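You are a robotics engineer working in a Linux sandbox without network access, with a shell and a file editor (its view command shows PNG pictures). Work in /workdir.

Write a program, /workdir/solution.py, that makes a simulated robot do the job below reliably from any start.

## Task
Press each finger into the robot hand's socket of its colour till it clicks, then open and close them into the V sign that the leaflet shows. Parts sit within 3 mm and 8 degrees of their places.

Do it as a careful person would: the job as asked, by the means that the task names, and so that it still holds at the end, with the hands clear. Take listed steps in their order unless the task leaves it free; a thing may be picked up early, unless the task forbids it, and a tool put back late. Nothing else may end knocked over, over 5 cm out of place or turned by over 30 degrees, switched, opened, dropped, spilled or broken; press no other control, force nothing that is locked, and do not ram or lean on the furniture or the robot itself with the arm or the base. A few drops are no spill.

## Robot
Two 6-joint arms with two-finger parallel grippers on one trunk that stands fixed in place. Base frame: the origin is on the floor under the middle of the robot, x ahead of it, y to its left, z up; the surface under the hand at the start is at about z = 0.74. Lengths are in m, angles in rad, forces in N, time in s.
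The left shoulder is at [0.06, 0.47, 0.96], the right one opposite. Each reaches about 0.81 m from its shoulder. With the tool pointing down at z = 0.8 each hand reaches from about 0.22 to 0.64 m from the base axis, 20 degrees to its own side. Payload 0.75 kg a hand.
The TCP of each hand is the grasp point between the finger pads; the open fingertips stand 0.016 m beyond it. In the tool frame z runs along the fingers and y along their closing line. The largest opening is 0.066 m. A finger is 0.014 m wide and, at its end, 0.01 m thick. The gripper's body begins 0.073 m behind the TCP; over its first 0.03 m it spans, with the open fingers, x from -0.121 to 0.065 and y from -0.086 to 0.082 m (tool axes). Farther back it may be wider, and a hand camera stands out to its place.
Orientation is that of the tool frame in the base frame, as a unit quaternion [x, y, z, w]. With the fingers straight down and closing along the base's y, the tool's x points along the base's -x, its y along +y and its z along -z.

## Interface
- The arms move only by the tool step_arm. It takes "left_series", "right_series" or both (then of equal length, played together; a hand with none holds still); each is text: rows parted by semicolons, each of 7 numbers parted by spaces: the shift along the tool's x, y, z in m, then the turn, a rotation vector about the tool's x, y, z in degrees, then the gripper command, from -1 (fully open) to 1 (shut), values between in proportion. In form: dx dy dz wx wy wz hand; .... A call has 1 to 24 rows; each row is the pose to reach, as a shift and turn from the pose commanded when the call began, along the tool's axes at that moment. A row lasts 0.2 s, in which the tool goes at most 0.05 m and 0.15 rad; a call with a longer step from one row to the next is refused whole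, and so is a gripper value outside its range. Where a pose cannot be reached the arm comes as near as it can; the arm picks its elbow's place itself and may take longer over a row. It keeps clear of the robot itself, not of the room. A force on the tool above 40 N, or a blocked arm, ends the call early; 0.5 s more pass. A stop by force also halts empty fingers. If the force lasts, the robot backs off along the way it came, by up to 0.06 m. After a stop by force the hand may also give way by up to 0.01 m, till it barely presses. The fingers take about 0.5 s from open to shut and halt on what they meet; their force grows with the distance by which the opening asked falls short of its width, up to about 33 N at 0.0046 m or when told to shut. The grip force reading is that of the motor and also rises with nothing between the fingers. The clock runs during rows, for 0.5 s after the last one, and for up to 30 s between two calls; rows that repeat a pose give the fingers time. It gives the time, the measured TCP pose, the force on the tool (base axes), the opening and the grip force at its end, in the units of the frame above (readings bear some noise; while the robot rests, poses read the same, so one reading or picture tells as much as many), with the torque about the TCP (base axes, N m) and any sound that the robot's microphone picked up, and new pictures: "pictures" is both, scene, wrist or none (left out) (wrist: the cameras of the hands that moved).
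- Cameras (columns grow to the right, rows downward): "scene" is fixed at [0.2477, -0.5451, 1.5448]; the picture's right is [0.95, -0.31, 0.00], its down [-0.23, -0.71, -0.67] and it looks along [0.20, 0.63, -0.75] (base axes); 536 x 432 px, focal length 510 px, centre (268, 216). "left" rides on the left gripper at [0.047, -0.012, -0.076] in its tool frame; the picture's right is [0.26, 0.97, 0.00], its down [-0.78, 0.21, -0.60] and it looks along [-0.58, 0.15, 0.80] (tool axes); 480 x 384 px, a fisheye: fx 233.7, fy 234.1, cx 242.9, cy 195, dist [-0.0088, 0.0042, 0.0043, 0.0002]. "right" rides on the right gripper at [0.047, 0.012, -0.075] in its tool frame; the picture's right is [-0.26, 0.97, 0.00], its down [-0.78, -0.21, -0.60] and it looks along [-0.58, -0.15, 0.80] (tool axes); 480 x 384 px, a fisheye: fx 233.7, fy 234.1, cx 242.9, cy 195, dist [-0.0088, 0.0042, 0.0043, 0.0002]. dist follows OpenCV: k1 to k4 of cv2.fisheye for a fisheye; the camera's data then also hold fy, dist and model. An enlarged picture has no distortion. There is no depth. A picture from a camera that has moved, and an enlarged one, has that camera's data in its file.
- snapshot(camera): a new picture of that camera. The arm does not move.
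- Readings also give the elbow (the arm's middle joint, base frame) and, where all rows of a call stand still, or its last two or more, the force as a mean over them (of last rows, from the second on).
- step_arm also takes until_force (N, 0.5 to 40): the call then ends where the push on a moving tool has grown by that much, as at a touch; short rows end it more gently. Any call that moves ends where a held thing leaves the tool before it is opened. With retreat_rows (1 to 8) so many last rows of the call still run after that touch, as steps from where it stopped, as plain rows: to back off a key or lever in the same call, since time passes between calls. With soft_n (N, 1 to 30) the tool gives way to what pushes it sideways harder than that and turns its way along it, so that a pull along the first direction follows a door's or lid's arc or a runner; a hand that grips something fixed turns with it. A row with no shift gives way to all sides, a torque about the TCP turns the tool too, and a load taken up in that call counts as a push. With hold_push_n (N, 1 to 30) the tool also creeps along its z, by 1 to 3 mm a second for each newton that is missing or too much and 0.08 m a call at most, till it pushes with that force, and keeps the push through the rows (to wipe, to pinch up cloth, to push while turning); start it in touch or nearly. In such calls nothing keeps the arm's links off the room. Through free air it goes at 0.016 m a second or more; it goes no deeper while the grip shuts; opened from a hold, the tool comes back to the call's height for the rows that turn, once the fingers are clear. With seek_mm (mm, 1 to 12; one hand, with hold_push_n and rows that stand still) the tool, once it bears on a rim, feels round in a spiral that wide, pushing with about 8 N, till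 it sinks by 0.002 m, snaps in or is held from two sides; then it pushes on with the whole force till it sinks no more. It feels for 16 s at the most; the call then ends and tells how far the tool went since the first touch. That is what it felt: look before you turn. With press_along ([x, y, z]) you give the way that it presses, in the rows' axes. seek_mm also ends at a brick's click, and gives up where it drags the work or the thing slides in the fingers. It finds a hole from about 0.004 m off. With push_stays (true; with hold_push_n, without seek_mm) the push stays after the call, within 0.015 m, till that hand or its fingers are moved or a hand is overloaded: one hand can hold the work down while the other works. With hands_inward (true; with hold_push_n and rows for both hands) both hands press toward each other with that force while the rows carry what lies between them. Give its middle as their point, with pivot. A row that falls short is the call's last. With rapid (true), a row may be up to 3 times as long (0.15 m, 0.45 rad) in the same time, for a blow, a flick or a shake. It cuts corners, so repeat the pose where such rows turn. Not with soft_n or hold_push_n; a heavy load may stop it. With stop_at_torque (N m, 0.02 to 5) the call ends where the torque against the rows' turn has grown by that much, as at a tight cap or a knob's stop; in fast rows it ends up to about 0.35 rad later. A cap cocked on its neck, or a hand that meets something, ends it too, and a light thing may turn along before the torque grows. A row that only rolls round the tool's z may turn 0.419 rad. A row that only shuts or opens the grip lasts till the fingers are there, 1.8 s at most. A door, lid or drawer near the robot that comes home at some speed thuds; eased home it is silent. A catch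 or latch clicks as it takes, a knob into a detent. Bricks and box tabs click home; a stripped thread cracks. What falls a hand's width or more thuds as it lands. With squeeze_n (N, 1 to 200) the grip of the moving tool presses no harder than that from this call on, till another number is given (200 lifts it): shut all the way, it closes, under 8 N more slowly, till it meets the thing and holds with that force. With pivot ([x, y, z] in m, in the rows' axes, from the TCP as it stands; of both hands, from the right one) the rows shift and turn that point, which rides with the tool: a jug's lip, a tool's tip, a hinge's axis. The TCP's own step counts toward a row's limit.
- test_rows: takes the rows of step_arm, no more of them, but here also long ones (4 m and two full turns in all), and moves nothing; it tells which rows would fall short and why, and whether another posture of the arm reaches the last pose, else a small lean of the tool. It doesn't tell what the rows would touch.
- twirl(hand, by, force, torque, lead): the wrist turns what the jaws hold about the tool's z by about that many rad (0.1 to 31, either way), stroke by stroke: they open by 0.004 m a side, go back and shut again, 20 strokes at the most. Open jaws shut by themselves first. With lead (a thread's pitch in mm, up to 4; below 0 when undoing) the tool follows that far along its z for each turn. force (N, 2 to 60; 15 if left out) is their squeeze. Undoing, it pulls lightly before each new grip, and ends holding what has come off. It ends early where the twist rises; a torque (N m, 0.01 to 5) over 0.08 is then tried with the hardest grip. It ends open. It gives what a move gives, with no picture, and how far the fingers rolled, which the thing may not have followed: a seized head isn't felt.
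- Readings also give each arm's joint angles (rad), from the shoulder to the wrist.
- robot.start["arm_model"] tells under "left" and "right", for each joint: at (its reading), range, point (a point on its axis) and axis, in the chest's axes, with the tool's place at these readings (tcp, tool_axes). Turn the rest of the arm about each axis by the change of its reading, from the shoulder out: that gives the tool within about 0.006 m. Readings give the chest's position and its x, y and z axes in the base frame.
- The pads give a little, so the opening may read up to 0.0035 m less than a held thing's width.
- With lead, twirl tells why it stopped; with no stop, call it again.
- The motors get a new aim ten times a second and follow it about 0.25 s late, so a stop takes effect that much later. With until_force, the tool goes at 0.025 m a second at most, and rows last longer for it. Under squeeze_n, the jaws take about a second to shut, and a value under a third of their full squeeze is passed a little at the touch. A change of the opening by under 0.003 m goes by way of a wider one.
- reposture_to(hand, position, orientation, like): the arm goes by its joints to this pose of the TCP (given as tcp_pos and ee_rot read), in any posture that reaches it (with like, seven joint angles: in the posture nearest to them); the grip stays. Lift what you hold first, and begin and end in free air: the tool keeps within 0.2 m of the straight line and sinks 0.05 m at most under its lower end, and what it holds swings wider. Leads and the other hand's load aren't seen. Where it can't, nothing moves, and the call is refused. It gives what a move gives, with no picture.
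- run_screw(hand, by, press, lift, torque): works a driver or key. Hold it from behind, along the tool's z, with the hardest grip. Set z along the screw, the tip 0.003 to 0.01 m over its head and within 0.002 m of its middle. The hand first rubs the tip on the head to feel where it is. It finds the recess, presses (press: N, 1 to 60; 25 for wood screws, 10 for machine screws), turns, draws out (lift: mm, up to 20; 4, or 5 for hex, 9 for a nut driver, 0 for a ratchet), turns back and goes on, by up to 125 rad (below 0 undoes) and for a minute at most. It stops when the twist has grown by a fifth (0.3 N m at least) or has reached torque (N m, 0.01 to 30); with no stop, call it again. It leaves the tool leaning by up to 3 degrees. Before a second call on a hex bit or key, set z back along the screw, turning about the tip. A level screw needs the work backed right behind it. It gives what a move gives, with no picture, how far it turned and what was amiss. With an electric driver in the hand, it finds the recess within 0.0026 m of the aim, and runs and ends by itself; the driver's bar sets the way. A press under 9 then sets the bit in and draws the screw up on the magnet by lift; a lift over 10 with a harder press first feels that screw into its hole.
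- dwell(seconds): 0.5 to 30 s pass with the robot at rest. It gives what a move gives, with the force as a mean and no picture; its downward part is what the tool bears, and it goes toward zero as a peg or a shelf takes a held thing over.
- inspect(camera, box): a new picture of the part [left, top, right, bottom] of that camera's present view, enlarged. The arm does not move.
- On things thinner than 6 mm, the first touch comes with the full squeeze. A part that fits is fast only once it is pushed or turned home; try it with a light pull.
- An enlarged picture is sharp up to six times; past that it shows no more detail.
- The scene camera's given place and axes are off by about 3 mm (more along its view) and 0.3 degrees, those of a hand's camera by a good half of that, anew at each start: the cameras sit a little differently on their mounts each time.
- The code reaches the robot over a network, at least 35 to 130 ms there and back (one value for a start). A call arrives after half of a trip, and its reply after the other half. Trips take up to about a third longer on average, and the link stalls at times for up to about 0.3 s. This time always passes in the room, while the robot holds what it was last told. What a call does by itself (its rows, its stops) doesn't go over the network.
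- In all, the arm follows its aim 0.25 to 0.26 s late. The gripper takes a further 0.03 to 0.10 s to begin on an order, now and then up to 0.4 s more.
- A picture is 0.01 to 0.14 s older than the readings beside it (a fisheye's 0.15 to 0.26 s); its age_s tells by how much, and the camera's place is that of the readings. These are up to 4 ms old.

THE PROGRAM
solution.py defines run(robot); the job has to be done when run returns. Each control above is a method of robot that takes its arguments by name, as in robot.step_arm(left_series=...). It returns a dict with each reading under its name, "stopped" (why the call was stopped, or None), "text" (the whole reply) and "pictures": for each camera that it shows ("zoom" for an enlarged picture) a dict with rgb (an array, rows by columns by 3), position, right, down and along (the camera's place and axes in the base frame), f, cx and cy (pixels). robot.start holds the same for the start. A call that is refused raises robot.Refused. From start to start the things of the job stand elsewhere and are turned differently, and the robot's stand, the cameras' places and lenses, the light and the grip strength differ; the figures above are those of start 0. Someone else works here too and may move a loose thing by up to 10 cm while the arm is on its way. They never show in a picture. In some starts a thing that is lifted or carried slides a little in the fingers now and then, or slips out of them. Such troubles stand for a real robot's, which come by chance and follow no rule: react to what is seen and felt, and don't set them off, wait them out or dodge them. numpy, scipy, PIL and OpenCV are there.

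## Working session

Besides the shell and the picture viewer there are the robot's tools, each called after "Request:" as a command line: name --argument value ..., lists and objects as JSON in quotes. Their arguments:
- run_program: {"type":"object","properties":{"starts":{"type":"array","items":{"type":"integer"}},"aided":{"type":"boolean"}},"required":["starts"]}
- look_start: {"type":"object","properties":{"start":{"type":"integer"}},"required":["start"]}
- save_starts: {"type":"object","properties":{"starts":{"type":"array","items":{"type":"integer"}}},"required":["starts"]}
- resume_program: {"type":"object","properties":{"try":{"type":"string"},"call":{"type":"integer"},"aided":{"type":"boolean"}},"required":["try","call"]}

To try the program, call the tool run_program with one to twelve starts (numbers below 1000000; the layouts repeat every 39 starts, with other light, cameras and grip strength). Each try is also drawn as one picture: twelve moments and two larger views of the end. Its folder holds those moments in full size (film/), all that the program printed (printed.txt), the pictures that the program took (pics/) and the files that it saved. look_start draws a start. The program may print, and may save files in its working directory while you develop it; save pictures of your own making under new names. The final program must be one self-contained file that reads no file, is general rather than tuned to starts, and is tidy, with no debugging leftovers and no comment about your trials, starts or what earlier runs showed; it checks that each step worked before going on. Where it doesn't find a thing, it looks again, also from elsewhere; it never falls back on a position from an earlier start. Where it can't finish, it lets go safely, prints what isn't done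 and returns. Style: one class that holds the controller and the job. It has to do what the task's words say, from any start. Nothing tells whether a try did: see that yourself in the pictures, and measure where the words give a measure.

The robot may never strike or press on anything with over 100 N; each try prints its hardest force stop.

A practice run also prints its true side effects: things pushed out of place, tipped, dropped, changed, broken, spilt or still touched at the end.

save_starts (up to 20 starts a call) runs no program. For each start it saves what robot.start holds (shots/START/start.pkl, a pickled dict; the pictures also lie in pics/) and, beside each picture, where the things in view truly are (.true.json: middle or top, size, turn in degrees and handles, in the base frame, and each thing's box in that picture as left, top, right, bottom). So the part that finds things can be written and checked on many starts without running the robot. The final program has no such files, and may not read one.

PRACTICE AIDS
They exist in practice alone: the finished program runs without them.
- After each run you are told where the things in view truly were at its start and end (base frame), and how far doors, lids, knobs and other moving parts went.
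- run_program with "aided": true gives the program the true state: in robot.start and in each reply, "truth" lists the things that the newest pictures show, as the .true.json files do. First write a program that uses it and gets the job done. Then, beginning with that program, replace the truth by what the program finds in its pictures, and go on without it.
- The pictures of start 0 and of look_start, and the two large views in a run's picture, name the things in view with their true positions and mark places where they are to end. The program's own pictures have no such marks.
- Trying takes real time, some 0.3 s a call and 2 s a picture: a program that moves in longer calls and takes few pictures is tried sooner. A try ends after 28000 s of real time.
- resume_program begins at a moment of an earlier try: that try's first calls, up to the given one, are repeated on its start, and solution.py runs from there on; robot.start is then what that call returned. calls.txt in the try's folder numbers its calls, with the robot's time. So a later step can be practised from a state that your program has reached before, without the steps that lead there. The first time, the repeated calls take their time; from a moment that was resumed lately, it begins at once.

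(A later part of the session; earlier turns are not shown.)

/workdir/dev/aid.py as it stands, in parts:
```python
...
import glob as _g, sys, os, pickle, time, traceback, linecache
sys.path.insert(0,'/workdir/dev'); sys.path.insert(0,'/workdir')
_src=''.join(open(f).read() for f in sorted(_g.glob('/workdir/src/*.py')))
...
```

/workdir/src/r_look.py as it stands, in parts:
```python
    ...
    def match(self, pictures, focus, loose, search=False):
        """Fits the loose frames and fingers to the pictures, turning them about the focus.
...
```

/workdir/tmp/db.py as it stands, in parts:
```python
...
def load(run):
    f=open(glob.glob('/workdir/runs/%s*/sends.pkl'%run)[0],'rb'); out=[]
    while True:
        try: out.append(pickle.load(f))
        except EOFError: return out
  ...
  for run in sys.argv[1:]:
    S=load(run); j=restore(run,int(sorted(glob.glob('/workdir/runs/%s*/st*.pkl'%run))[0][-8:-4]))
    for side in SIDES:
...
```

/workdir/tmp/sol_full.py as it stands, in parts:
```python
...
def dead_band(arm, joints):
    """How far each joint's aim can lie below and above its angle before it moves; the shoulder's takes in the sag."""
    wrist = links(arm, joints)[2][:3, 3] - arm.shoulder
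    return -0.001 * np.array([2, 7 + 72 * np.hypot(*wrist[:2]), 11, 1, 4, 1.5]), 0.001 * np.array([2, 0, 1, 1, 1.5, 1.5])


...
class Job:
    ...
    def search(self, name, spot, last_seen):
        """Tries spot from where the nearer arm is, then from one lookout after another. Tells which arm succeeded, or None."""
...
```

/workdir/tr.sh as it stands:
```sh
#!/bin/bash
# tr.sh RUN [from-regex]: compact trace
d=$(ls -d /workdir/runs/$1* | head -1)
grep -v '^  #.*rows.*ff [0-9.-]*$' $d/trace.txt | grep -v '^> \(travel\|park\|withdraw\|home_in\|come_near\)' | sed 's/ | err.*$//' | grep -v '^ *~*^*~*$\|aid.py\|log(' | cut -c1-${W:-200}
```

View /workdir/tmp/m.jpg

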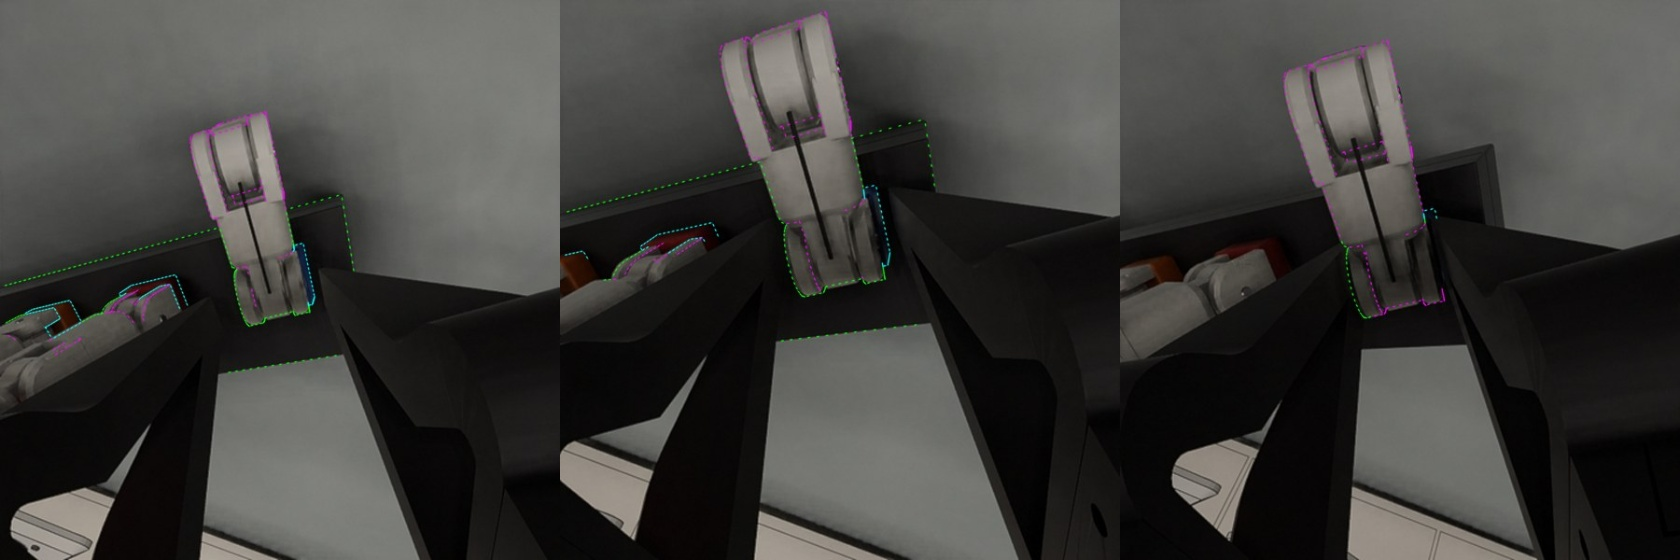

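```bash
cd /workdir; export OMP_NUM_THREADS=1 OPENBLAS_NUM_THREADS=1; cat > tmp/g1.py <<'E'
import re,glob
for f in sorted(glob.glob('/workdir/runs/0[23][0679]_*/trace.txt')):
    L=open(f).read().splitlines(); out=[]; plan=''
    for i,l in enumerate(L):
        if re.match(r'plan \w+ [\d.]+ [LR]',l): plan=l.split()
        if l.startswith('> take ') :
            n=0
            for j in range(i,len(L)):
                m=re.search(r'rows (\d+) .* F \[(.*)\] w ([\d.]+) ff ([\d.-]+)',L[j])
                if m and L[j].split()[2][0]==l.split()[3][0].upper():
                    n+=1
                    if float(m[4])>15 and n>2:
                        g=plan[3].split('>'); g=g[1] if 'held' in g[0] else g[0]
                        out.append('%s%s:%s/%s(%d)'%('' if 'held' in plan[3] else '*',plan[1][:2],g,m[3],n)); break
    print(f.split('/')[-2][:11],' '.join(out))
E
python tmp/g1.py | tail -14; W=250 ./tr.sh 030_start69 | grep -v "learnt\|toolerr" | sed -n '/> review/,$p' | cut -c1-230
```

```text
027_start40 *bl:Rk1x65/17.5(10) *ye:Rk1x45/17.5(15) *gr:Re2x80/16.4(10) *re:Re2y32/15.4(11) re:Lk1x90/17.5(12) *or:Re1y70/15.0(16)
027_start52 *bl:Rk1x35/17.3(23) *ye:Rk1x45/17.5(9) *gr:Re2x50/16.3(8) *re:Le2y-28/15.2(13) *or:Re1y70/15.2(10)
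027_start59 *bl:Rk1x15/17.6(12) *ye:Rk1x15/17.5(10) *gr:Rs1y53/14.3(12) gr:Le2y-67/15.1(10) *re:Le2y-28/15.2(10) *or:Re1y40/15.0(17)
027_start63 *bl:Lk0x10/18.9(12) *ye:Rk1x5/17.5(10) ye:Lk0x-70/18.3(27) *gr:Re2y-7/15.5(10) gr:Ls1y53/14.7(26) *re:Re2y2/15.3(9) re:Ls1y72/14.6(9) *or:Rt1x-15/16.3(24) or:Ls1x79/16.8(14)
029_start1 *ye:Rk1x45/17.7(8) *ye:Re2y-87/15.0(12) ye:Lk0x10/18.6(13)
029_start20 *bl:Rk1x15/17.7(11)
029_start21 *or:Rt1x5/16.0(11) *or:Rs1y-90/15.6(20) or:Le1y50/15.2(10)
029_start9 *gr:Re2y13/15.4(17) *gr:Lk1x80/17.6(12)
030_start39 *bl:Rk0x-10/19.1(30) bl:Le2x51/16.2(10)
030_start54 *bl:Lk1x25/17.5(11) *ye:Rs1x35/17.8(14) *gr:Rs1y43/16.2(15) *re:Re2y32/15.2(8) *or:Re1y40/14.9(13)
030_start56 *bl:Rk1x65/17.7(13) bl:Lk0x-10/18.9(11) *ye:Rk1x15/17.3(9) ye:Le2x79/16.0(11) *gr:Re2x10/15.9(14) gr:Lk1x80/17.3(13) *or:Re1x40/16.0(10) *re:Re2x10/16.2(8) re:Lk1x80/17.8(9)
030_start57 *bl:Rs1x5/17.8(15) *ye:Rk1x-5/18.0(9) *gr:Rs1y3/15.6(11) *or:Re1x30/16.5(11) or:Lk0x-90/17.8(11) or:Rt1x-6/16.3(12) *re:Rk1x-20/17.6(14)
030_start69 *bl:Rk0x-10/18.8(9) bl:Le2x50/16.3(16) *ye:Rk1x-5/17.8(11) ye:Le2x80/16.4(25) *gr:Re2x10/16.0(12) gr:Lk1x80/17.5(14) *re:Re2y52/15.1(16) *or:Rs1x40/16.8(11)
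030_start77 *bl:Rk1x25/17.5(8) *ye:Rk1x25/17.4(14) *gr:Re2x40/16.3(11) *re:Rs1y-8/15.9(13) *re:Le2y92/14.8(9) re:Rs1y-48/14.6(13) re:Lc0y180/17.1(10) re:Rk1x31/18.9(17) *or:Re1y30/15.1(8)
> review [call 828]
> watch left [call 830]
  ov400 L left+hand S share 0.66 n 1553 x -0.1 0.2 -0.4 1.2 1.7 -0.4
  ov401 L left+hand S share 0.66 n 1553 x -0.1 0.2 -0.4 1.2 1.7 -0.4
> watch right [call 835]
  ov402 L hand+blue+red+orange+green+yellow  share 0.79 n 1878 blu 0.61 red 0.81 ora 0.76 gre 0.65 yel 0.77 x -0.3 -0.0 0.3 0.0 0.3 -1.0 -0.4 7.4 -2.8 0.8 -1.0 0.3 0.9 -0.4 0.2 -1.8 2.4 1.3 -0.6 0.3
       blue hand bends [92.8 80.5] true [95.0, 75.6]
       red hand bends [0.  0.3] true [0.0, 0.0]
       orange hand bends [83.7] true [None, 83.2]
       green hand bends [87.4 88.5] true [87.5, 89.5]
       yellow hand bends [0.9 0.3] true [0.0, 2.0]
> pose_finger red [call 837]
> pose_finger yellow [call 837]
> pose_finger blue [call 837]
plan blue [93. 81.] NONE 0s
> pose_finger green [call 837]
> pose_finger orange [call 837]
> review [call 837]
> watch left [call 840]
  ov403 L left+hand S share 0.67 n 1610 x -0.2 0.4 -0.6 1.4 1.7 -0.5
  ov404 L left+hand S share 0.68 n 1618 x -0.2 0.4 -0.7 1.4 1.8 -0.5
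> watch right [call 845]
  ov405 L hand+blue+red+orange+green+yellow  share 0.81 n 1961 blu 0.63 red 0.81 ora 0.82 gre 0.66 yel 0.81 x -0.1 -0.1 -0.1 0.1 0.3 -0.8 -0.2 1.1 -1.5 0.8 -0.6 -0.2 0.8 0.1 0.1 -0.2 0.5 1.1 -0.2 0.1
       blue hand bends [93.9 79.1] true [95.0, 75.6]
       red hand bends [0.  0.2] true [0.0, 0.0]
       orange hand bends [83.7] true [None, 83.2]
       green hand bends [87.2 89. ] true [87.5, 89.5]
       yellow hand bends [0.7 0.4] true [0.0, 2.0]
```

```bash
cd /workdir; export OMP_NUM_THREADS=1 OPENBLAS_NUM_THREADS=1; cat > tmp/g2.py <<'E'
import sys; sys.path.insert(0,'/workdir/dev')
from aid import *
import glob
def load(f):
    out=[]
    with open(f,'rb') as h:
        while True:
            try: out.append(pickle.load(h))
            except EOFError: return out
for d in sorted(glob.glob('/workdir/runs/030_*')+glob.glob('/workdir/runs/027_*')):
    arms=pickle.load(open(sorted(glob.glob(d+'/st*.pkl'))[1],'rb'))[0]['arms']
    S=load(d+'/sends.pkl')
    for side in SIDES:
        R={}
        for s,q0,l0,aims,q1,F,n,k in S:
            if s!=side or len(aims)>4 or k: continue
            lo,hi=dead_band(arms[s],q1); mv=q1-q0; e=aims[-1]-q1
            for j in range(6):
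                if abs(mv[j])>0.003: R.setdefault((j,mv[j]>0),[]).append(e[j]-(hi if mv[j]>0 else lo)[j])
        print(d[-7:],side[0],' | '.join(' '.join('%5.1f±%.1f'%(np.median(R.get((j,u),[0]))*1e3,np.subtract(*np.percentile(R.get((j,u),[0]),[75,25]))*740) for u in (False,True)) for j in range(5)))
E
python tmp/g2.py
```

```text
start12 l   0.7±2.2  -0.3±1.3 |   1.1±3.8  -0.1±2.9 |   1.1±5.2  -1.4±5.9 |   1.4±3.8  -2.5±4.1 |   1.0±5.8  -1.6±4.4
start12 r   0.8±0.8   0.0±0.0 |  -1.2±0.1  -0.1±4.0 |   1.5±1.4  -4.5±2.5 |   0.0±0.0  -5.1±0.0 |   0.6±2.6  -3.8±2.1
start38 l  -1.2±2.4   1.1±2.5 |   2.7±2.6  -1.0±2.1 |   0.7±3.3  -0.8±3.1 |  -0.3±1.8  -2.9±3.6 |   2.1±2.8  -0.1±3.3
start38 r   0.7±2.1  -0.3±1.5 |   2.3±4.3  -0.8±3.1 |   1.6±4.4  -1.1±5.4 |   2.0±3.0  -1.7±2.5 |   1.0±3.6  -1.5±4.6
start40 l  -0.5±2.1  -1.0±1.9 |   5.8±4.7  -0.3±3.3 |   2.0±7.0  -1.5±6.4 |   1.0±3.2  -2.3±3.1 |   1.5±4.0  -1.2±5.0
start40 r   1.0±2.0  -1.0±1.2 |   1.9±2.9  -0.5±2.6 |   1.2±4.5  -1.4±4.3 |   1.9±6.0  -2.1±6.4 |   1.9±3.5  -0.8±3.0
start52 l   0.9±1.5  -0.0±1.3 |   1.6±5.2   0.2±2.9 |   1.0±7.0  -2.3±5.5 |   0.8±2.8  -2.3±2.3 |   2.5±4.1  -3.7±5.7
start52 r  -1.1±1.3  -0.4±1.8 |   2.5±3.0  -1.6±3.9 |   0.2±5.6  -1.6±3.9 |   2.6±4.2  -1.2±5.6 |   2.1±5.5  -2.7±5.2
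start59 l  -0.4±2.3  -0.6±2.3 |   0.4±6.1   0.6±3.7 |   1.2±7.6  -0.3±3.6 |   2.3±4.2  -2.3±4.3 |   0.1±3.0  -2.8±6.2
start59 r   1.1±1.7  -0.7±1.6 |   1.2±3.5  -0.4±2.5 |   0.5±4.6  -2.1±6.2 |   2.1±4.6  -2.5±3.9 |   0.5±5.9  -1.1±3.8
start63 l   0.1±1.1  -0.3±1.4 |   1.3±3.9  -0.4±2.7 |   1.1±5.0  -0.8±4.4 |   1.2±3.3  -1.5±2.9 |   1.5±4.6  -1.8±5.8
start63 r   0.4±1.7  -1.4±1.2 |   1.4±3.4  -2.5±2.9 |   2.7±2.5  -1.0±3.2 |   2.1±3.9  -1.3±1.0 |   1.5±2.6  -0.8±4.1
start39 l   0.6±2.1   0.8±2.6 |   0.4±2.3   0.0±6.2 |  -0.2±3.6   2.7±6.1 |   1.8±5.4  -2.1±4.6 |  -0.4±2.2  -1.4±4.3
start39 r   1.9±1.1  -0.8±1.5 |   7.9±4.3  -3.0±7.1 |   7.2±10.3  -8.6±4.4 |   3.2±1.8  -0.8±1.6 |   3.5±4.1  -3.0±6.5
start54 l  -0.2±1.6   0.4±1.6 |   2.2±3.9  -1.0±2.3 |  -0.8±4.6  -0.1±4.4 |   1.8±3.5  -1.4±3.0 |  -0.2±5.4  -1.6±5.9
start54 r   1.7±1.4  -0.9±2.2 |   1.6±4.8  -0.3±3.5 |   1.1±4.4  -0.6±7.2 |   1.4±5.2  -3.0±4.9 |   1.1±5.6  -1.6±5.1
start56 l   0.1±1.5  -0.0±1.7 |   0.9±1.8   0.1±2.9 |   1.2±3.8  -1.5±3.7 |   0.3±4.3  -1.2±3.1 |   0.1±3.6  -1.3±4.2
start56 r  -0.1±1.8  -0.3±1.1 |   2.8±5.4  -0.8±3.1 |   1.6±4.9  -2.2±3.0 |   0.9±3.1  -0.5±4.2 |   2.0±5.4  -1.2±5.1
start57 l   0.3±2.4   0.0±1.2 |   1.2±2.3   0.3±2.8 |  -0.1±5.8  -1.7±4.4 |   1.4±2.6  -2.1±3.4 |   1.3±2.4  -1.2±4.0
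start57 r   0.7±1.9  -0.5±2.2 |   2.0±2.7  -1.0±3.6 |   1.1±4.4  -1.9±6.7 |   2.3±1.9  -1.7±3.1 |   1.4±4.4  -1.2±3.4
start69 l   0.7±1.9  -0.3±2.0 |   0.8±3.7  -0.6±3.2 |   2.0±3.5  -1.5±3.7 |   2.0±4.8  -1.9±3.0 |   0.7±3.8  -2.1±4.6
start69 r   0.5±1.2   0.5±1.9 |   3.0±3.3  -0.7±4.9 |   3.3±4.6  -1.1±3.2 |   1.0±2.1  -0.7±4.2 |   0.8±4.4  -2.7±5.1
start77 l   0.6±0.9  -0.8±2.0 |   1.1±1.4   1.6±3.0 |  -1.0±3.8  -0.9±2.7 |   0.8±3.4  -4.1±3.2 |   1.9±5.4  -2.6±4.8
start77 r   0.4±1.8  -0.6±1.3 |   1.0±2.9  -0.1±2.4 |   1.2±4.2  -1.7±5.7 |   2.8±4.3  -3.1±3.7 |   0.9±5.1  -1.7±4.9
```

```bash
cd /workdir; export OMP_NUM_THREADS=1 OPENBLAS_NUM_THREADS=1; grep -B22 -m1 SETBACK runs/030_start77/trace.txt | sed 's/ | err.*//' | cut -c1-170; grep -B16 -m1 SETBACK runs/030_start69/trace.txt | sed 's/ | err.*//' | cut -c1-170; cat > tmp/g3.py <<'E'
import sys; sys.path.insert(0,'/workdir/dev')
from aid import *
import glob
def load(f):
    out=[]
    with open(f,'rb') as h:
        while True:
            try: out.append(pickle.load(h))
            except EOFError: return out
for d in sorted(glob.glob('/workdir/runs/030_*')):
    S={s[6]:s for s in load(d+'/sends.pkl')}; F=load(d+'/follows.pkl')
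    for side in SIDES:
        A=[]
        for s,q0,path,q1,n in F:
            if s!=side or len(path)>2: continue
            _,q0_,l0,aims,q1_,_,_,_=S[n]
            A.append((aims[-1]-path[-1]-l0,path[-1]-q1,path[-1]-q0))
        A=np.array(A); dl,r,dq=A[:,0],A[:,1],A[:,2]
        if len(A)<5: continue
        k=(dl*r).sum(0)/(dl*dl).sum(0)
        print(d[-7:],side[0],len(A),'slope',k.round(2),'rms',(np.sqrt((r**2).mean(0))*1e3).round(1),'after',(np.sqrt(((r-k*dl)**2).mean(0))*1e3).round(1))
E
python tmp/g3.py
```

```text
  #319 t=732 R rows 2 p [ 0.3385 -0.1054  0.8409] F [-1.5, -2.5, 1.7] w 29.4 ff 0.0
  #320 t=733 R rows 2 p [ 0.3378 -0.107   0.8393] F [-0.1, 1.1, 3.2] w 29.4 ff 0.0
  ov168 R holder+red  share 0.90 n 2421 red 0.85 x 0.0 -0.0 0.2 0.2 0.1 0.2 -0.1 -0.0 0.6 -0.1 0.1 -0.2 0.8 -1.2
       red holder bends [1.2 0. ] true [0.0, 0.0]
> home_in right 0.001 [call 321]
  #322 t=735 R rows 4 p [ 0.3372 -0.1081  0.8227] F [1.2, 1.2, 3.3] w 29.4 ff 0.0
  #323 t=736 R rows 2 p [ 0.3387 -0.1091  0.8212] F [1.3, 1.5, 2.4] w 29.4 ff 0.0
  ov169 R holder+red  share 0.91 n 2406 red 0.87 x 0.1 0.1 -0.2 -0.4 0.1 -0.1 -0.1 0.1 0.3 0.2 0.1 0.5 0.1 -0.3
       red holder bends [1.3 0. ] true [0.0, 0.0]
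  #325 t=738 R rows 2 p [ 0.3388 -0.1092  0.8206] F [1.6, 4.0, 7.5] w 15.9 ff 31.3
  #326 t=740 R rows 6 p [ 0.3393 -0.109   0.8471] F [0.7, 2.3, -4.8] w 15.9 ff 31.1
> withdraw right [call 326]
  #327 t=741 R rows 2 p [ 0.3391 -0.1076  0.8567] F [0.2, 0.5, -3.9] w 15.9 ff 31.4
> check_hold red [call 327]
  ov170 R red S share 0.78 n 1051 red 0.77 x -0.2 0.1 -0.2 0.1 -0.8 -0.1 -1.6 0.6
       red right bends [0.  0.6] true [-0.0, -0.0]
plan red 5.9 Rheld>Lc0y180>Rk1x31 3s
> pass_on red [call 328]
> park left [call 328]
> travel right [call 328]
  #329 t=754 R rows 21 p [ 0.3761 -0.0125  1.067 ] F [7.2, 4.9, -1.6] w 15.9 ff 30.8
  #330 t=758 R rows 16 p [0.3863 0.0141 1.0912] F [-0.5, -0.9, 0.6] w 0.1 ff 23.3 heard: thud, thud stopped in row 16 (right hand): the held thing left the tool; the comm
SETBACK Traceback (most recent call last):
       yellow left bends [88.3 84. ] true [87.3, 85.6] seat ([-0.4  0.3  6. ] mm, [-0.4  0.3  0.1] deg) peg [-0.5  0.2 -8. ] T [-2.  1.  6.]
> press yellow [call 254]
  #255 t=550 L rows 3 p [0.3456 0.1391 0.89  ] F [0.4, 2.2, 3.6] w 16.4 ff 29.7
  #256 t=552 L rows 3 p [0.3454 0.1389 0.8876] F [-1.9, 2.1, 4.3] w 16.4 ff 30.2
  #257 t=553 L rows 3 p [0.3448 0.1387 0.8854] F [-1.1, 3.6, 4.3] w 16.4 ff 30.4
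  #258 t=554 L rows 3 p [0.3448 0.1384 0.8825] F [-2.2, 1.7, 4.9] w 16.4 ff 30.1
  #259 t=555 L rows 3 p [0.3445 0.1385 0.8797] F [-0.6, 2.5, 5.4] w 16.4 ff 29.8
  #260 t=556 L rows 3 p [0.3441 0.1376 0.8775] F [-3.1, 3.7, 5.9] w 16.4 ff 30.5
  #261 t=558 L rows 3 p [0.344  0.1376 0.8765] F [-3.4, 2.6, 8.9] w 16.4 ff 30.2
  #262 t=559 L rows 3 p [0.3437 0.137  0.8755] F [-4.0, 5.5, 10.2] w 16.4 ff 30.4
  #263 t=560 L rows 3 p [0.3435 0.1367 0.8749] F [-3.9, 5.7, 10.9] w 16.4 ff 29.7
  #264 t=561 L rows 3 p [0.3435 0.1365 0.8738] F [-6.0, 5.2, 15.3] w 16.4 ff 30.2
  #265 t=562 L rows 3 p [0.3435 0.136  0.8731] F [-7.4, 6.6, 17.0] w 16.4 ff 30.0
  ov090 LR hand+yellow+right  share 0.63 n 1553 yel 0.69 x 0.2 -0.1 0.0 0.2 -0.7 0.7 -0.0 0.0 0.1 -0.2 0.0 0.1 0.0 0.1 0.2 -0.1 -0.1 0.0 -0.0 0.7
  ov091 LR hand+yellow+right S share 0.62 n 1530 yel 0.68 x -0.2 -0.3 -0.2 0.2 -1.0 0.7 0.1 0.3 0.2 0.6 -0.1 0.2 -0.6 1.0 -0.2 -0.3 -0.3 0.1 -0.5 0.8
       yellow left bends [88.4 84. ] true [95.0, 66.2] seat ([  2.   -3.  -13.8] mm, [ 1.  -0.7 -0.3] deg) peg [  2.2  -2.8 -27.8] T [-0. -5.  1.]
SETBACK Traceback (most recent call last):
start39 l 12 slope [-0.27  0.25  0.35 -0.61  0.06  0.63] rms [1.3 5.6 5.5 3.7 3.6 5.8] after [1.2 4.  4.6 3.6 3.6 5.7]
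start39 r 26 slope [-0.15 -0.12 -0.42  0.08 -0.36 -0.1 ] rms [ 1.2  7.6 10.8  2.4  6.6  3.5] after [1.1 6.5 9.9 2.4 6.4 3.5]
start54 l 48 slope [ 0.33 -0.02  0.13  0.25 -0.54  0.17] rms [1.6 3.1 4.6 2.9 5.6 3.9] after [1.4 3.1 4.6 2.9 5.4 3.9]
start54 r 91 slope [-0.16  0.07  0.07  0.51 -0.17  0.33] rms [1.8 3.8 6.5 4.8 5.2 6.2] after [1.8 3.6 6.5 4.7 5.2 6.1]
start56 l 85 slope [ 0.45  0.01 -0.12  0.58  0.19  0.48] rms [1.6 3.  4.5 3.5 4.3 4.2] after [1.3 3.  4.4 3.5 4.3 4.1]
start56 r 46 slope [ 0.2  -0.07 -0.11  0.86 -0.25  0.32] rms [0.9 4.7 5.2 3.2 5.8 4.4] after [0.8 4.4 5.1 3.1 5.7 4.3]
start57 l 38 slope [ 0.37  0.13  0.06  0.53  0.51 -0.01] rms [1.4 3.5 4.6 4.8 3.7 4.8] after [1.2 2.7 4.6 4.7 3.3 4.8]
start57 r 119 slope [ 0.25  0.05  0.03  0.18 -0.23 -0.14] rms [1.6 3.4 6.  2.9 5.4 3.5] after [1.5 3.3 6.  2.9 5.3 3.5]
start69 l 117 slope [-0.09  0.03  0.04  0.44  0.16  0.28] rms [1.6 3.2 4.1 3.7 3.9 4.8] after [1.6 3.1 4.1 3.6 3.9 4.8]
start69 r 59 slope [ 0.12 -0.03 -0.15  0.53  0.09  0.01] rms [1.3 4.  5.  3.8 4.2 3.9] after [1.2 4.  4.9 3.8 4.1 3.9]
start77 l 25 slope [ 0.33  0.09 -0.08  0.58  0.54  0.3 ] rms [1.7 2.5 5.3 3.9 5.9 5. ] after [1.5 2.4 5.2 3.8 5.5 4.9]
start77 r 123 slope [-0.08  0.04 -0.19 -0.53 -0.33 -0.54] rms [1.4 2.8 4.9 5.1 5.  6.1] after [1.4 2.7 4.7 5.1 4.9 6. ]
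```

```bash
cd /workdir; ls; wc -l src/*; cat build.py; cat bak.sh; cat tmp/ed.py
```

```text
__pycache__
bak.sh
build.py
dev
mont.py
pics
runs
shots
solution.py
src
start0
tmp
tr.sh
ts.sh
    70 src/a_geometry.py
    68 src/b_shapes.py
    91 src/c_models.py
   276 src/d_vision.py
    79 src/e_arm.py
    93 src/f_room.py
   182 src/g_grips.py
    61 src/m_job.py
   272 src/p_plan.py
    95 src/p_plan2.py
    96 src/q_moves.py
   105 src/r_look.py
   119 src/r_survey.py
   161 src/s_fetch.py
    75 src/t_pose.py
   107 src/u_run.py
  1950 total
import glob,re
s=''.join(open(f).read() for f in sorted(glob.glob('/workdir/src/*.py')))
s=''.join(l for l in s.splitlines(True) if not l.lstrip().startswith('log('))
open('/workdir/tmp/sol_clean.py','w').write(s)
print(len(s.splitlines()),'lines; longest',max(map(len,s.splitlines())))
#!/bin/bash
cd /workdir; for f in src/*.py; do echo "#### $f"; cat $f; done > tmp/sol_full.py
def sub(p,a,b):
    p='/workdir/src/'+p; s=open(p).read(); assert s.count(a)==1,(p,a,s.count(a)); open(p,'w').write(s.replace(a,b))
```

```bash
cd /workdir; cat src/a_geometry.py src/b_shapes.py src/c_models.py
```

```text
import functools
import itertools
from types import SimpleNamespace

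import cv2
import numpy as np
from scipy.sparse.csgraph import dijkstra
from scipy.spatial import ConvexHull
from scipy.spatial.transform import Rotation

MM = 0.001
DEG = np.pi / 180
X, Y, Z = np.eye(3)
TABLE = 0.74


# ---------------------------------------------------------------- poses

def pose(turn=(0, 0, 0), at=(0, 0, 0)):
    """4 x 4 pose from a rotation vector and a position."""
    T = np.eye(4)
    T[:3, :3] = cv2.Rodrigues(np.asarray(turn, float))[0]
    T[:3, 3] = at
    return T


def shift(x=0.0, y=0.0, z=0.0):
    T = np.eye(4)
    T[:3, 3] = x, y, z
    return T


def spin(axis, degrees):
    return pose(axis * degrees * DEG)


def inv(T):
    U = np.eye(4)
    U[:3, :3] = T[:3, :3].T
    U[:3, 3] = -U[:3, :3] @ T[:3, 3]
    return U


def carry(T, points):
    return np.asarray(points) @ T[:3, :3].T + T[:3, 3]


def turn_of(T):
    return Rotation.from_matrix(T[:3, :3]).as_rotvec()


def unit(v):
    return v / np.maximum(np.linalg.norm(v, axis=-1, keepdims=True), 1e-12)


def between(A, B, t):
    """The pose a share t of the way from A to B."""
    D = inv(A) @ B
    return A @ pose(turn_of(D) * t, D[:3, 3] * t)


def apart(A, B):
    """Distance and angle between two poses."""
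    D = inv(A) @ B
    return np.linalg.norm(D[:3, 3]), np.linalg.norm(turn_of(D))


def heading(T):
    return np.degrees(np.arctan2(T[1, 0], T[0, 0]))


# ---------------------------------------------------------------- shapes (drawn in mm)

WHITE, BLACK, SHADE, RED, ORANGE, YELLOW, GREEN, BLUE, UNKNOWN = range(9)


def outline(half_x, half_y, radius=0.0, steps=4):
    """Corner points of a rounded rectangle, counter-clockwise."""
    points = []
    for k, (sx, sy) in enumerate([(1, 1), (-1, 1), (-1, -1), (1, -1)]):
        for a in np.radians(90 * k + np.linspace(0, 90, steps + 1 if radius else 1)):
            points.append([sx * (half_x - radius) + radius * np.cos(a), sy * (half_y - radius) + radius * np.sin(a)])
    return np.array(points)


def circle(radius, steps=24):
    a = np.arange(steps) * 2 * np.pi / steps
    return radius * np.c_[np.cos(a), np.sin(a)]


def stack(*layers, at=(0, 0)):
    """Points of (outline, height) layers."""
    return np.vstack([np.c_[points + at, np.full(len(points), z)] for points, z in layers])


def prism(points, z0, z1, at=(0, 0)):
    return stack((points, z0), (points, z1), at=at)


def edge_samples(a, b, normals, tones, spacing):
    """Rows of point, direction, the two faces' normals, inner and outer tone and share of the length."""
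    length = np.linalg.norm(b - a)
    n = max(1, round(length / spacing))
    return [np.r_[a + (b - a) * (i + 0.5) / n, (b - a) / length, *normals, *tones, length / n] for i in range(n)]


def solid(points, tone, sharp=False, spacing=1.5):
    """A convex solid. Its silhouette counts as an edge, and so do its creases if it is sharp."""
    points = np.asarray(points, float) * MM
    hull = ConvexHull(points)
    rows = []
    for i, near in enumerate(hull.neighbors):
        for k, j in enumerate(near):
            if j > i and hull.equations[i, :3] @ hull.equations[j, :3] < 0.9999:
                a, b = points[np.delete(hull.simplices[i], k)]
                rows += edge_samples(a, b, hull.equations[[i, j], :3], (tone, UNKNOWN), spacing * MM)
    middle = (points.min(0) + points.max(0)) / 2
    return SimpleNamespace(planes=np.unique(hull.equations.round(7), axis=0), middle=middle, tone=tone, sharp=sharp,
                           radius=np.linalg.norm(points - middle, axis=1).max(), edges=np.array(rows), marks=[])


def mark(host, points, normal, inside, outside, spacing=1.5, slope=0.0):
    """Draws a closed line (counter-clockwise about normal) on a solid; slope leans its face inward."""
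    points = np.asarray(points, float) * MM
    for a, b in zip(points, np.roll(points, -1, 0)):
        outward = unit(np.cross(b - a, normal))
        host.marks += edge_samples(a, b, (unit(normal - slope * outward), outward), (inside, outside), spacing * MM)


def body(*solids):
    """A rigid group of solids with all their edge samples in one table."""
    rows = [np.c_[table, np.full((len(table), 3), (i, kind, s.sharp))]
            for i, s in enumerate(solids) for kind, table in enumerate((s.edges, s.marks)) if len(table)]
    t = np.vstack(rows)
    return SimpleNamespace(solids=solids, point=t[:, :3], direction=t[:, 3:6], n1=t[:, 6:9], n2=t[:, 9:12],
                           inside=t[:, 12].astype(int), outside=t[:, 13].astype(int), length=t[:, 14],
                           owner=t[:, 15].astype(int), drawn=t[:, 16] > 0, sharp=t[:, 17] > 0)



# ---------------------------------------------------------------- the parts
# The hand's frame sits on the middle of its top face, with the palm toward -y. A finger's frame sits under its
# collar and is turned like the hand once it is in its socket. The holder's frame sits on the thumb's slot.

def finger_shape(tone, slot, socket, hinge, lengths):
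    """A finger: a base with peg and collar, then one segment for each length, each on a hinge about its x."""
    hinge = shift(z=18 * MM) @ hinge
    section, arc = outline(8.8, 8.3, 4.7), np.radians(np.arange(0, 181, 20))
    cheek = np.vstack([8.2 * np.c_[np.cos(arc), np.sin(arc)], [[-8.2, -10], [8.2, -10]]])

    def cheeks(T):
        return [solid(carry(T, prism(cheek, 4.8 * s, 9.2 * s)[:, [2, 0, 1]] * MM) / MM, WHITE, True) for s in (1, -1)]

    def shaft(end):
        return [solid(prism(circle(7, 16), -4.6, 4.6)[:, [2, 0, 1]], WHITE), solid(prism(outline(4.6, 6), 0, 11), WHITE),
                solid(prism(section, 11, end), WHITE)]

    peg = prism(np.array([[3.4, -4.5], [5.8, 4.5], [-5.8, 4.5], [-3.4, -4.5]]), -14, 0)
    bodies = [body(solid(prism(outline(9.15, 8.9), 0, 8.7), tone), solid(peg, tone), *cheeks(hinge))]
    bodies += [body(*shaft(length - 10), *cheeks(shift(z=length * MM))) for length in lengths[:-1]]
    end = lengths[-1]
    dome = [(section * scale, end - drop) for scale, drop in ((1, 17), (1, 9.9), (0.94, 5.8), (0.78, 2.3), (0.54, 0))]
    bodies.append(body(*shaft(end - 17), solid(stack(*dome), tone)))
    return SimpleNamespace(tone=tone, slot=shift(slot * MM), socket=shift(*np.array(socket) * MM), hinge=hinge,
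                           lengths=np.array(lengths) * MM, bodies=bodies)


FINGERS = {"blue": finger_shape(BLUE, -92, (-36, 0, 0), spin(Y, -8), (34.3, 35)),
           "red": finger_shape(RED, -46, (36, 0, 0), spin(Y, 12), (39.1, 43.2)),
           "orange": finger_shape(ORANGE, 0, (64, -24, -62), spin(Z, -90), (59.2,)),
           "green": finger_shape(GREEN, 46, (-12, 0, 0), spin(Y, -7), (40.2, 42.1)),
           "yellow": finger_shape(YELLOW, 92, (12, 0, 0), spin(Y, -7), (45.1, 44.5))}


def segments(name, T, bends):
    """Poses of a finger's base and segments, for its hinges' angles in degrees."""
    shape = FINGERS[name]
    poses, joint = [T], T @ shape.hinge
    for length, bend in zip(shape.lengths, bends):
        poses.append(joint @ spin(X, bend))
        joint = poses[-1] @ shift(z=length)
    return poses


def finger_points(name, T, bends):
    return np.vstack([carry(S, part.point) for part, S in zip(FINGERS[name].bodies, segments(name, T, bends))])


def resting(name, bends):
    """The poses in which a finger can lie on a level surface, with one of its coloured ends over the origin."""
    points, faces = finger_points(name, np.eye(4), bends), []
    ends = np.array([np.zeros(3), carry(segments(name, np.eye(4), bends)[-1], Z * (FINGERS[name].lengths[-1] - 8 * MM))])
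    for face in sorted(ConvexHull(points).equations, key=lambda face: -face @ [*points.mean(0), 1]):
        if len(faces) < 4 and all(face[:3] @ other[:3] < 0.7 for other in faces):
            faces.append(face)
    turns = [pose(Rotation.align_vectors([-Z], [face[:3]])[0].as_rotvec()) for face in faces]
    return [shift(-x, -y, -face[3]) @ turn for face, turn in zip(faces, turns) for x, y, _ in carry(turn, ends)]


def hand_shape():
    bar = solid(prism(outline(50, 13, 4), -16, 0), WHITE, True, 2)
    block = solid(prism(outline(13, 13, 4), -78, -62, at=(64, -24)), WHITE, True, 2)
    rim = np.array([[4.6, -6], [7.7, 6], [-7.7, 6], [-4.6, -6]])
    hole = np.array([[3.7, -4.8], [6.2, 4.8], [-6.2, 4.8], [-3.7, -4.8]])
    for name, finger in FINGERS.items():
        host, (x, y, z) = block if name == "orange" else bar, finger.socket[:3, 3] / MM
        mark(host, stack((rim, z), at=(x, y)), Z, WHITE, WHITE)
        mark(host, stack((hole, z - 1.0), at=(x, y)), Z, SHADE, WHITE, slope=1.0)
        mark(host, prism(circle(5.2, 16), y - 13.3, 0, at=(x, z - 7.7))[:16, [0, 2, 1]], -Y, finger.tone, WHITE)
    palm = stack(*[(outline(half, 13, 3, 2), z) for half, z in ((50, -16), (49, -48), (24, -86))])
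    strut = prism(np.array([[20, -13], [44, 8], [76, -14], [76, -35], [54, -36]]), -85, -78)
    column = stack((circle(28, 32), -98), (circle(30, 32), -100), (circle(33.5, 32), -135))
    plate = stack((outline(76, 68, 12), -156), (outline(76, 68, 12), -148), (outline(68, 59, 1, 2), -140))
    return body(bar, block, *[solid(points, tone, spacing=4) for points, tone in (
        (palm, WHITE), (prism(outline(20.6, 16.8, 3, 2), -98, -86), WHITE), (strut, WHITE), (column, BLACK),
        (prism(circle(36, 32), -140, -135), BLACK), (plate, WHITE))])


HAND = hand_shape()
HOLDER = body(solid(prism(outline(114.6, 24.6), -36, 0, at=(0, 8)), BLACK, spacing=3))
JAW_MIDDLE = shift(x=4.2 * MM)
JAW_TIP = solid([[s * x, y, z] for s in (1, -1) for x, y, z in (
    (5.1, -0.2, 15.1), (5.1, 0.3, 15.1), (24, 5, -39), (12.6, 25, -30))], BLACK)
JAW = body(JAW_TIP, solid(prism(outline(26, 10), -75, -36, at=(0, 17)), BLACK))


def jaws(T, opening, shape=JAW):
    return [(shape, T @ JAW_MIDDLE @ spin(Z, turn) @ shift(y=opening / 2)) for turn in (0, 180)]
```

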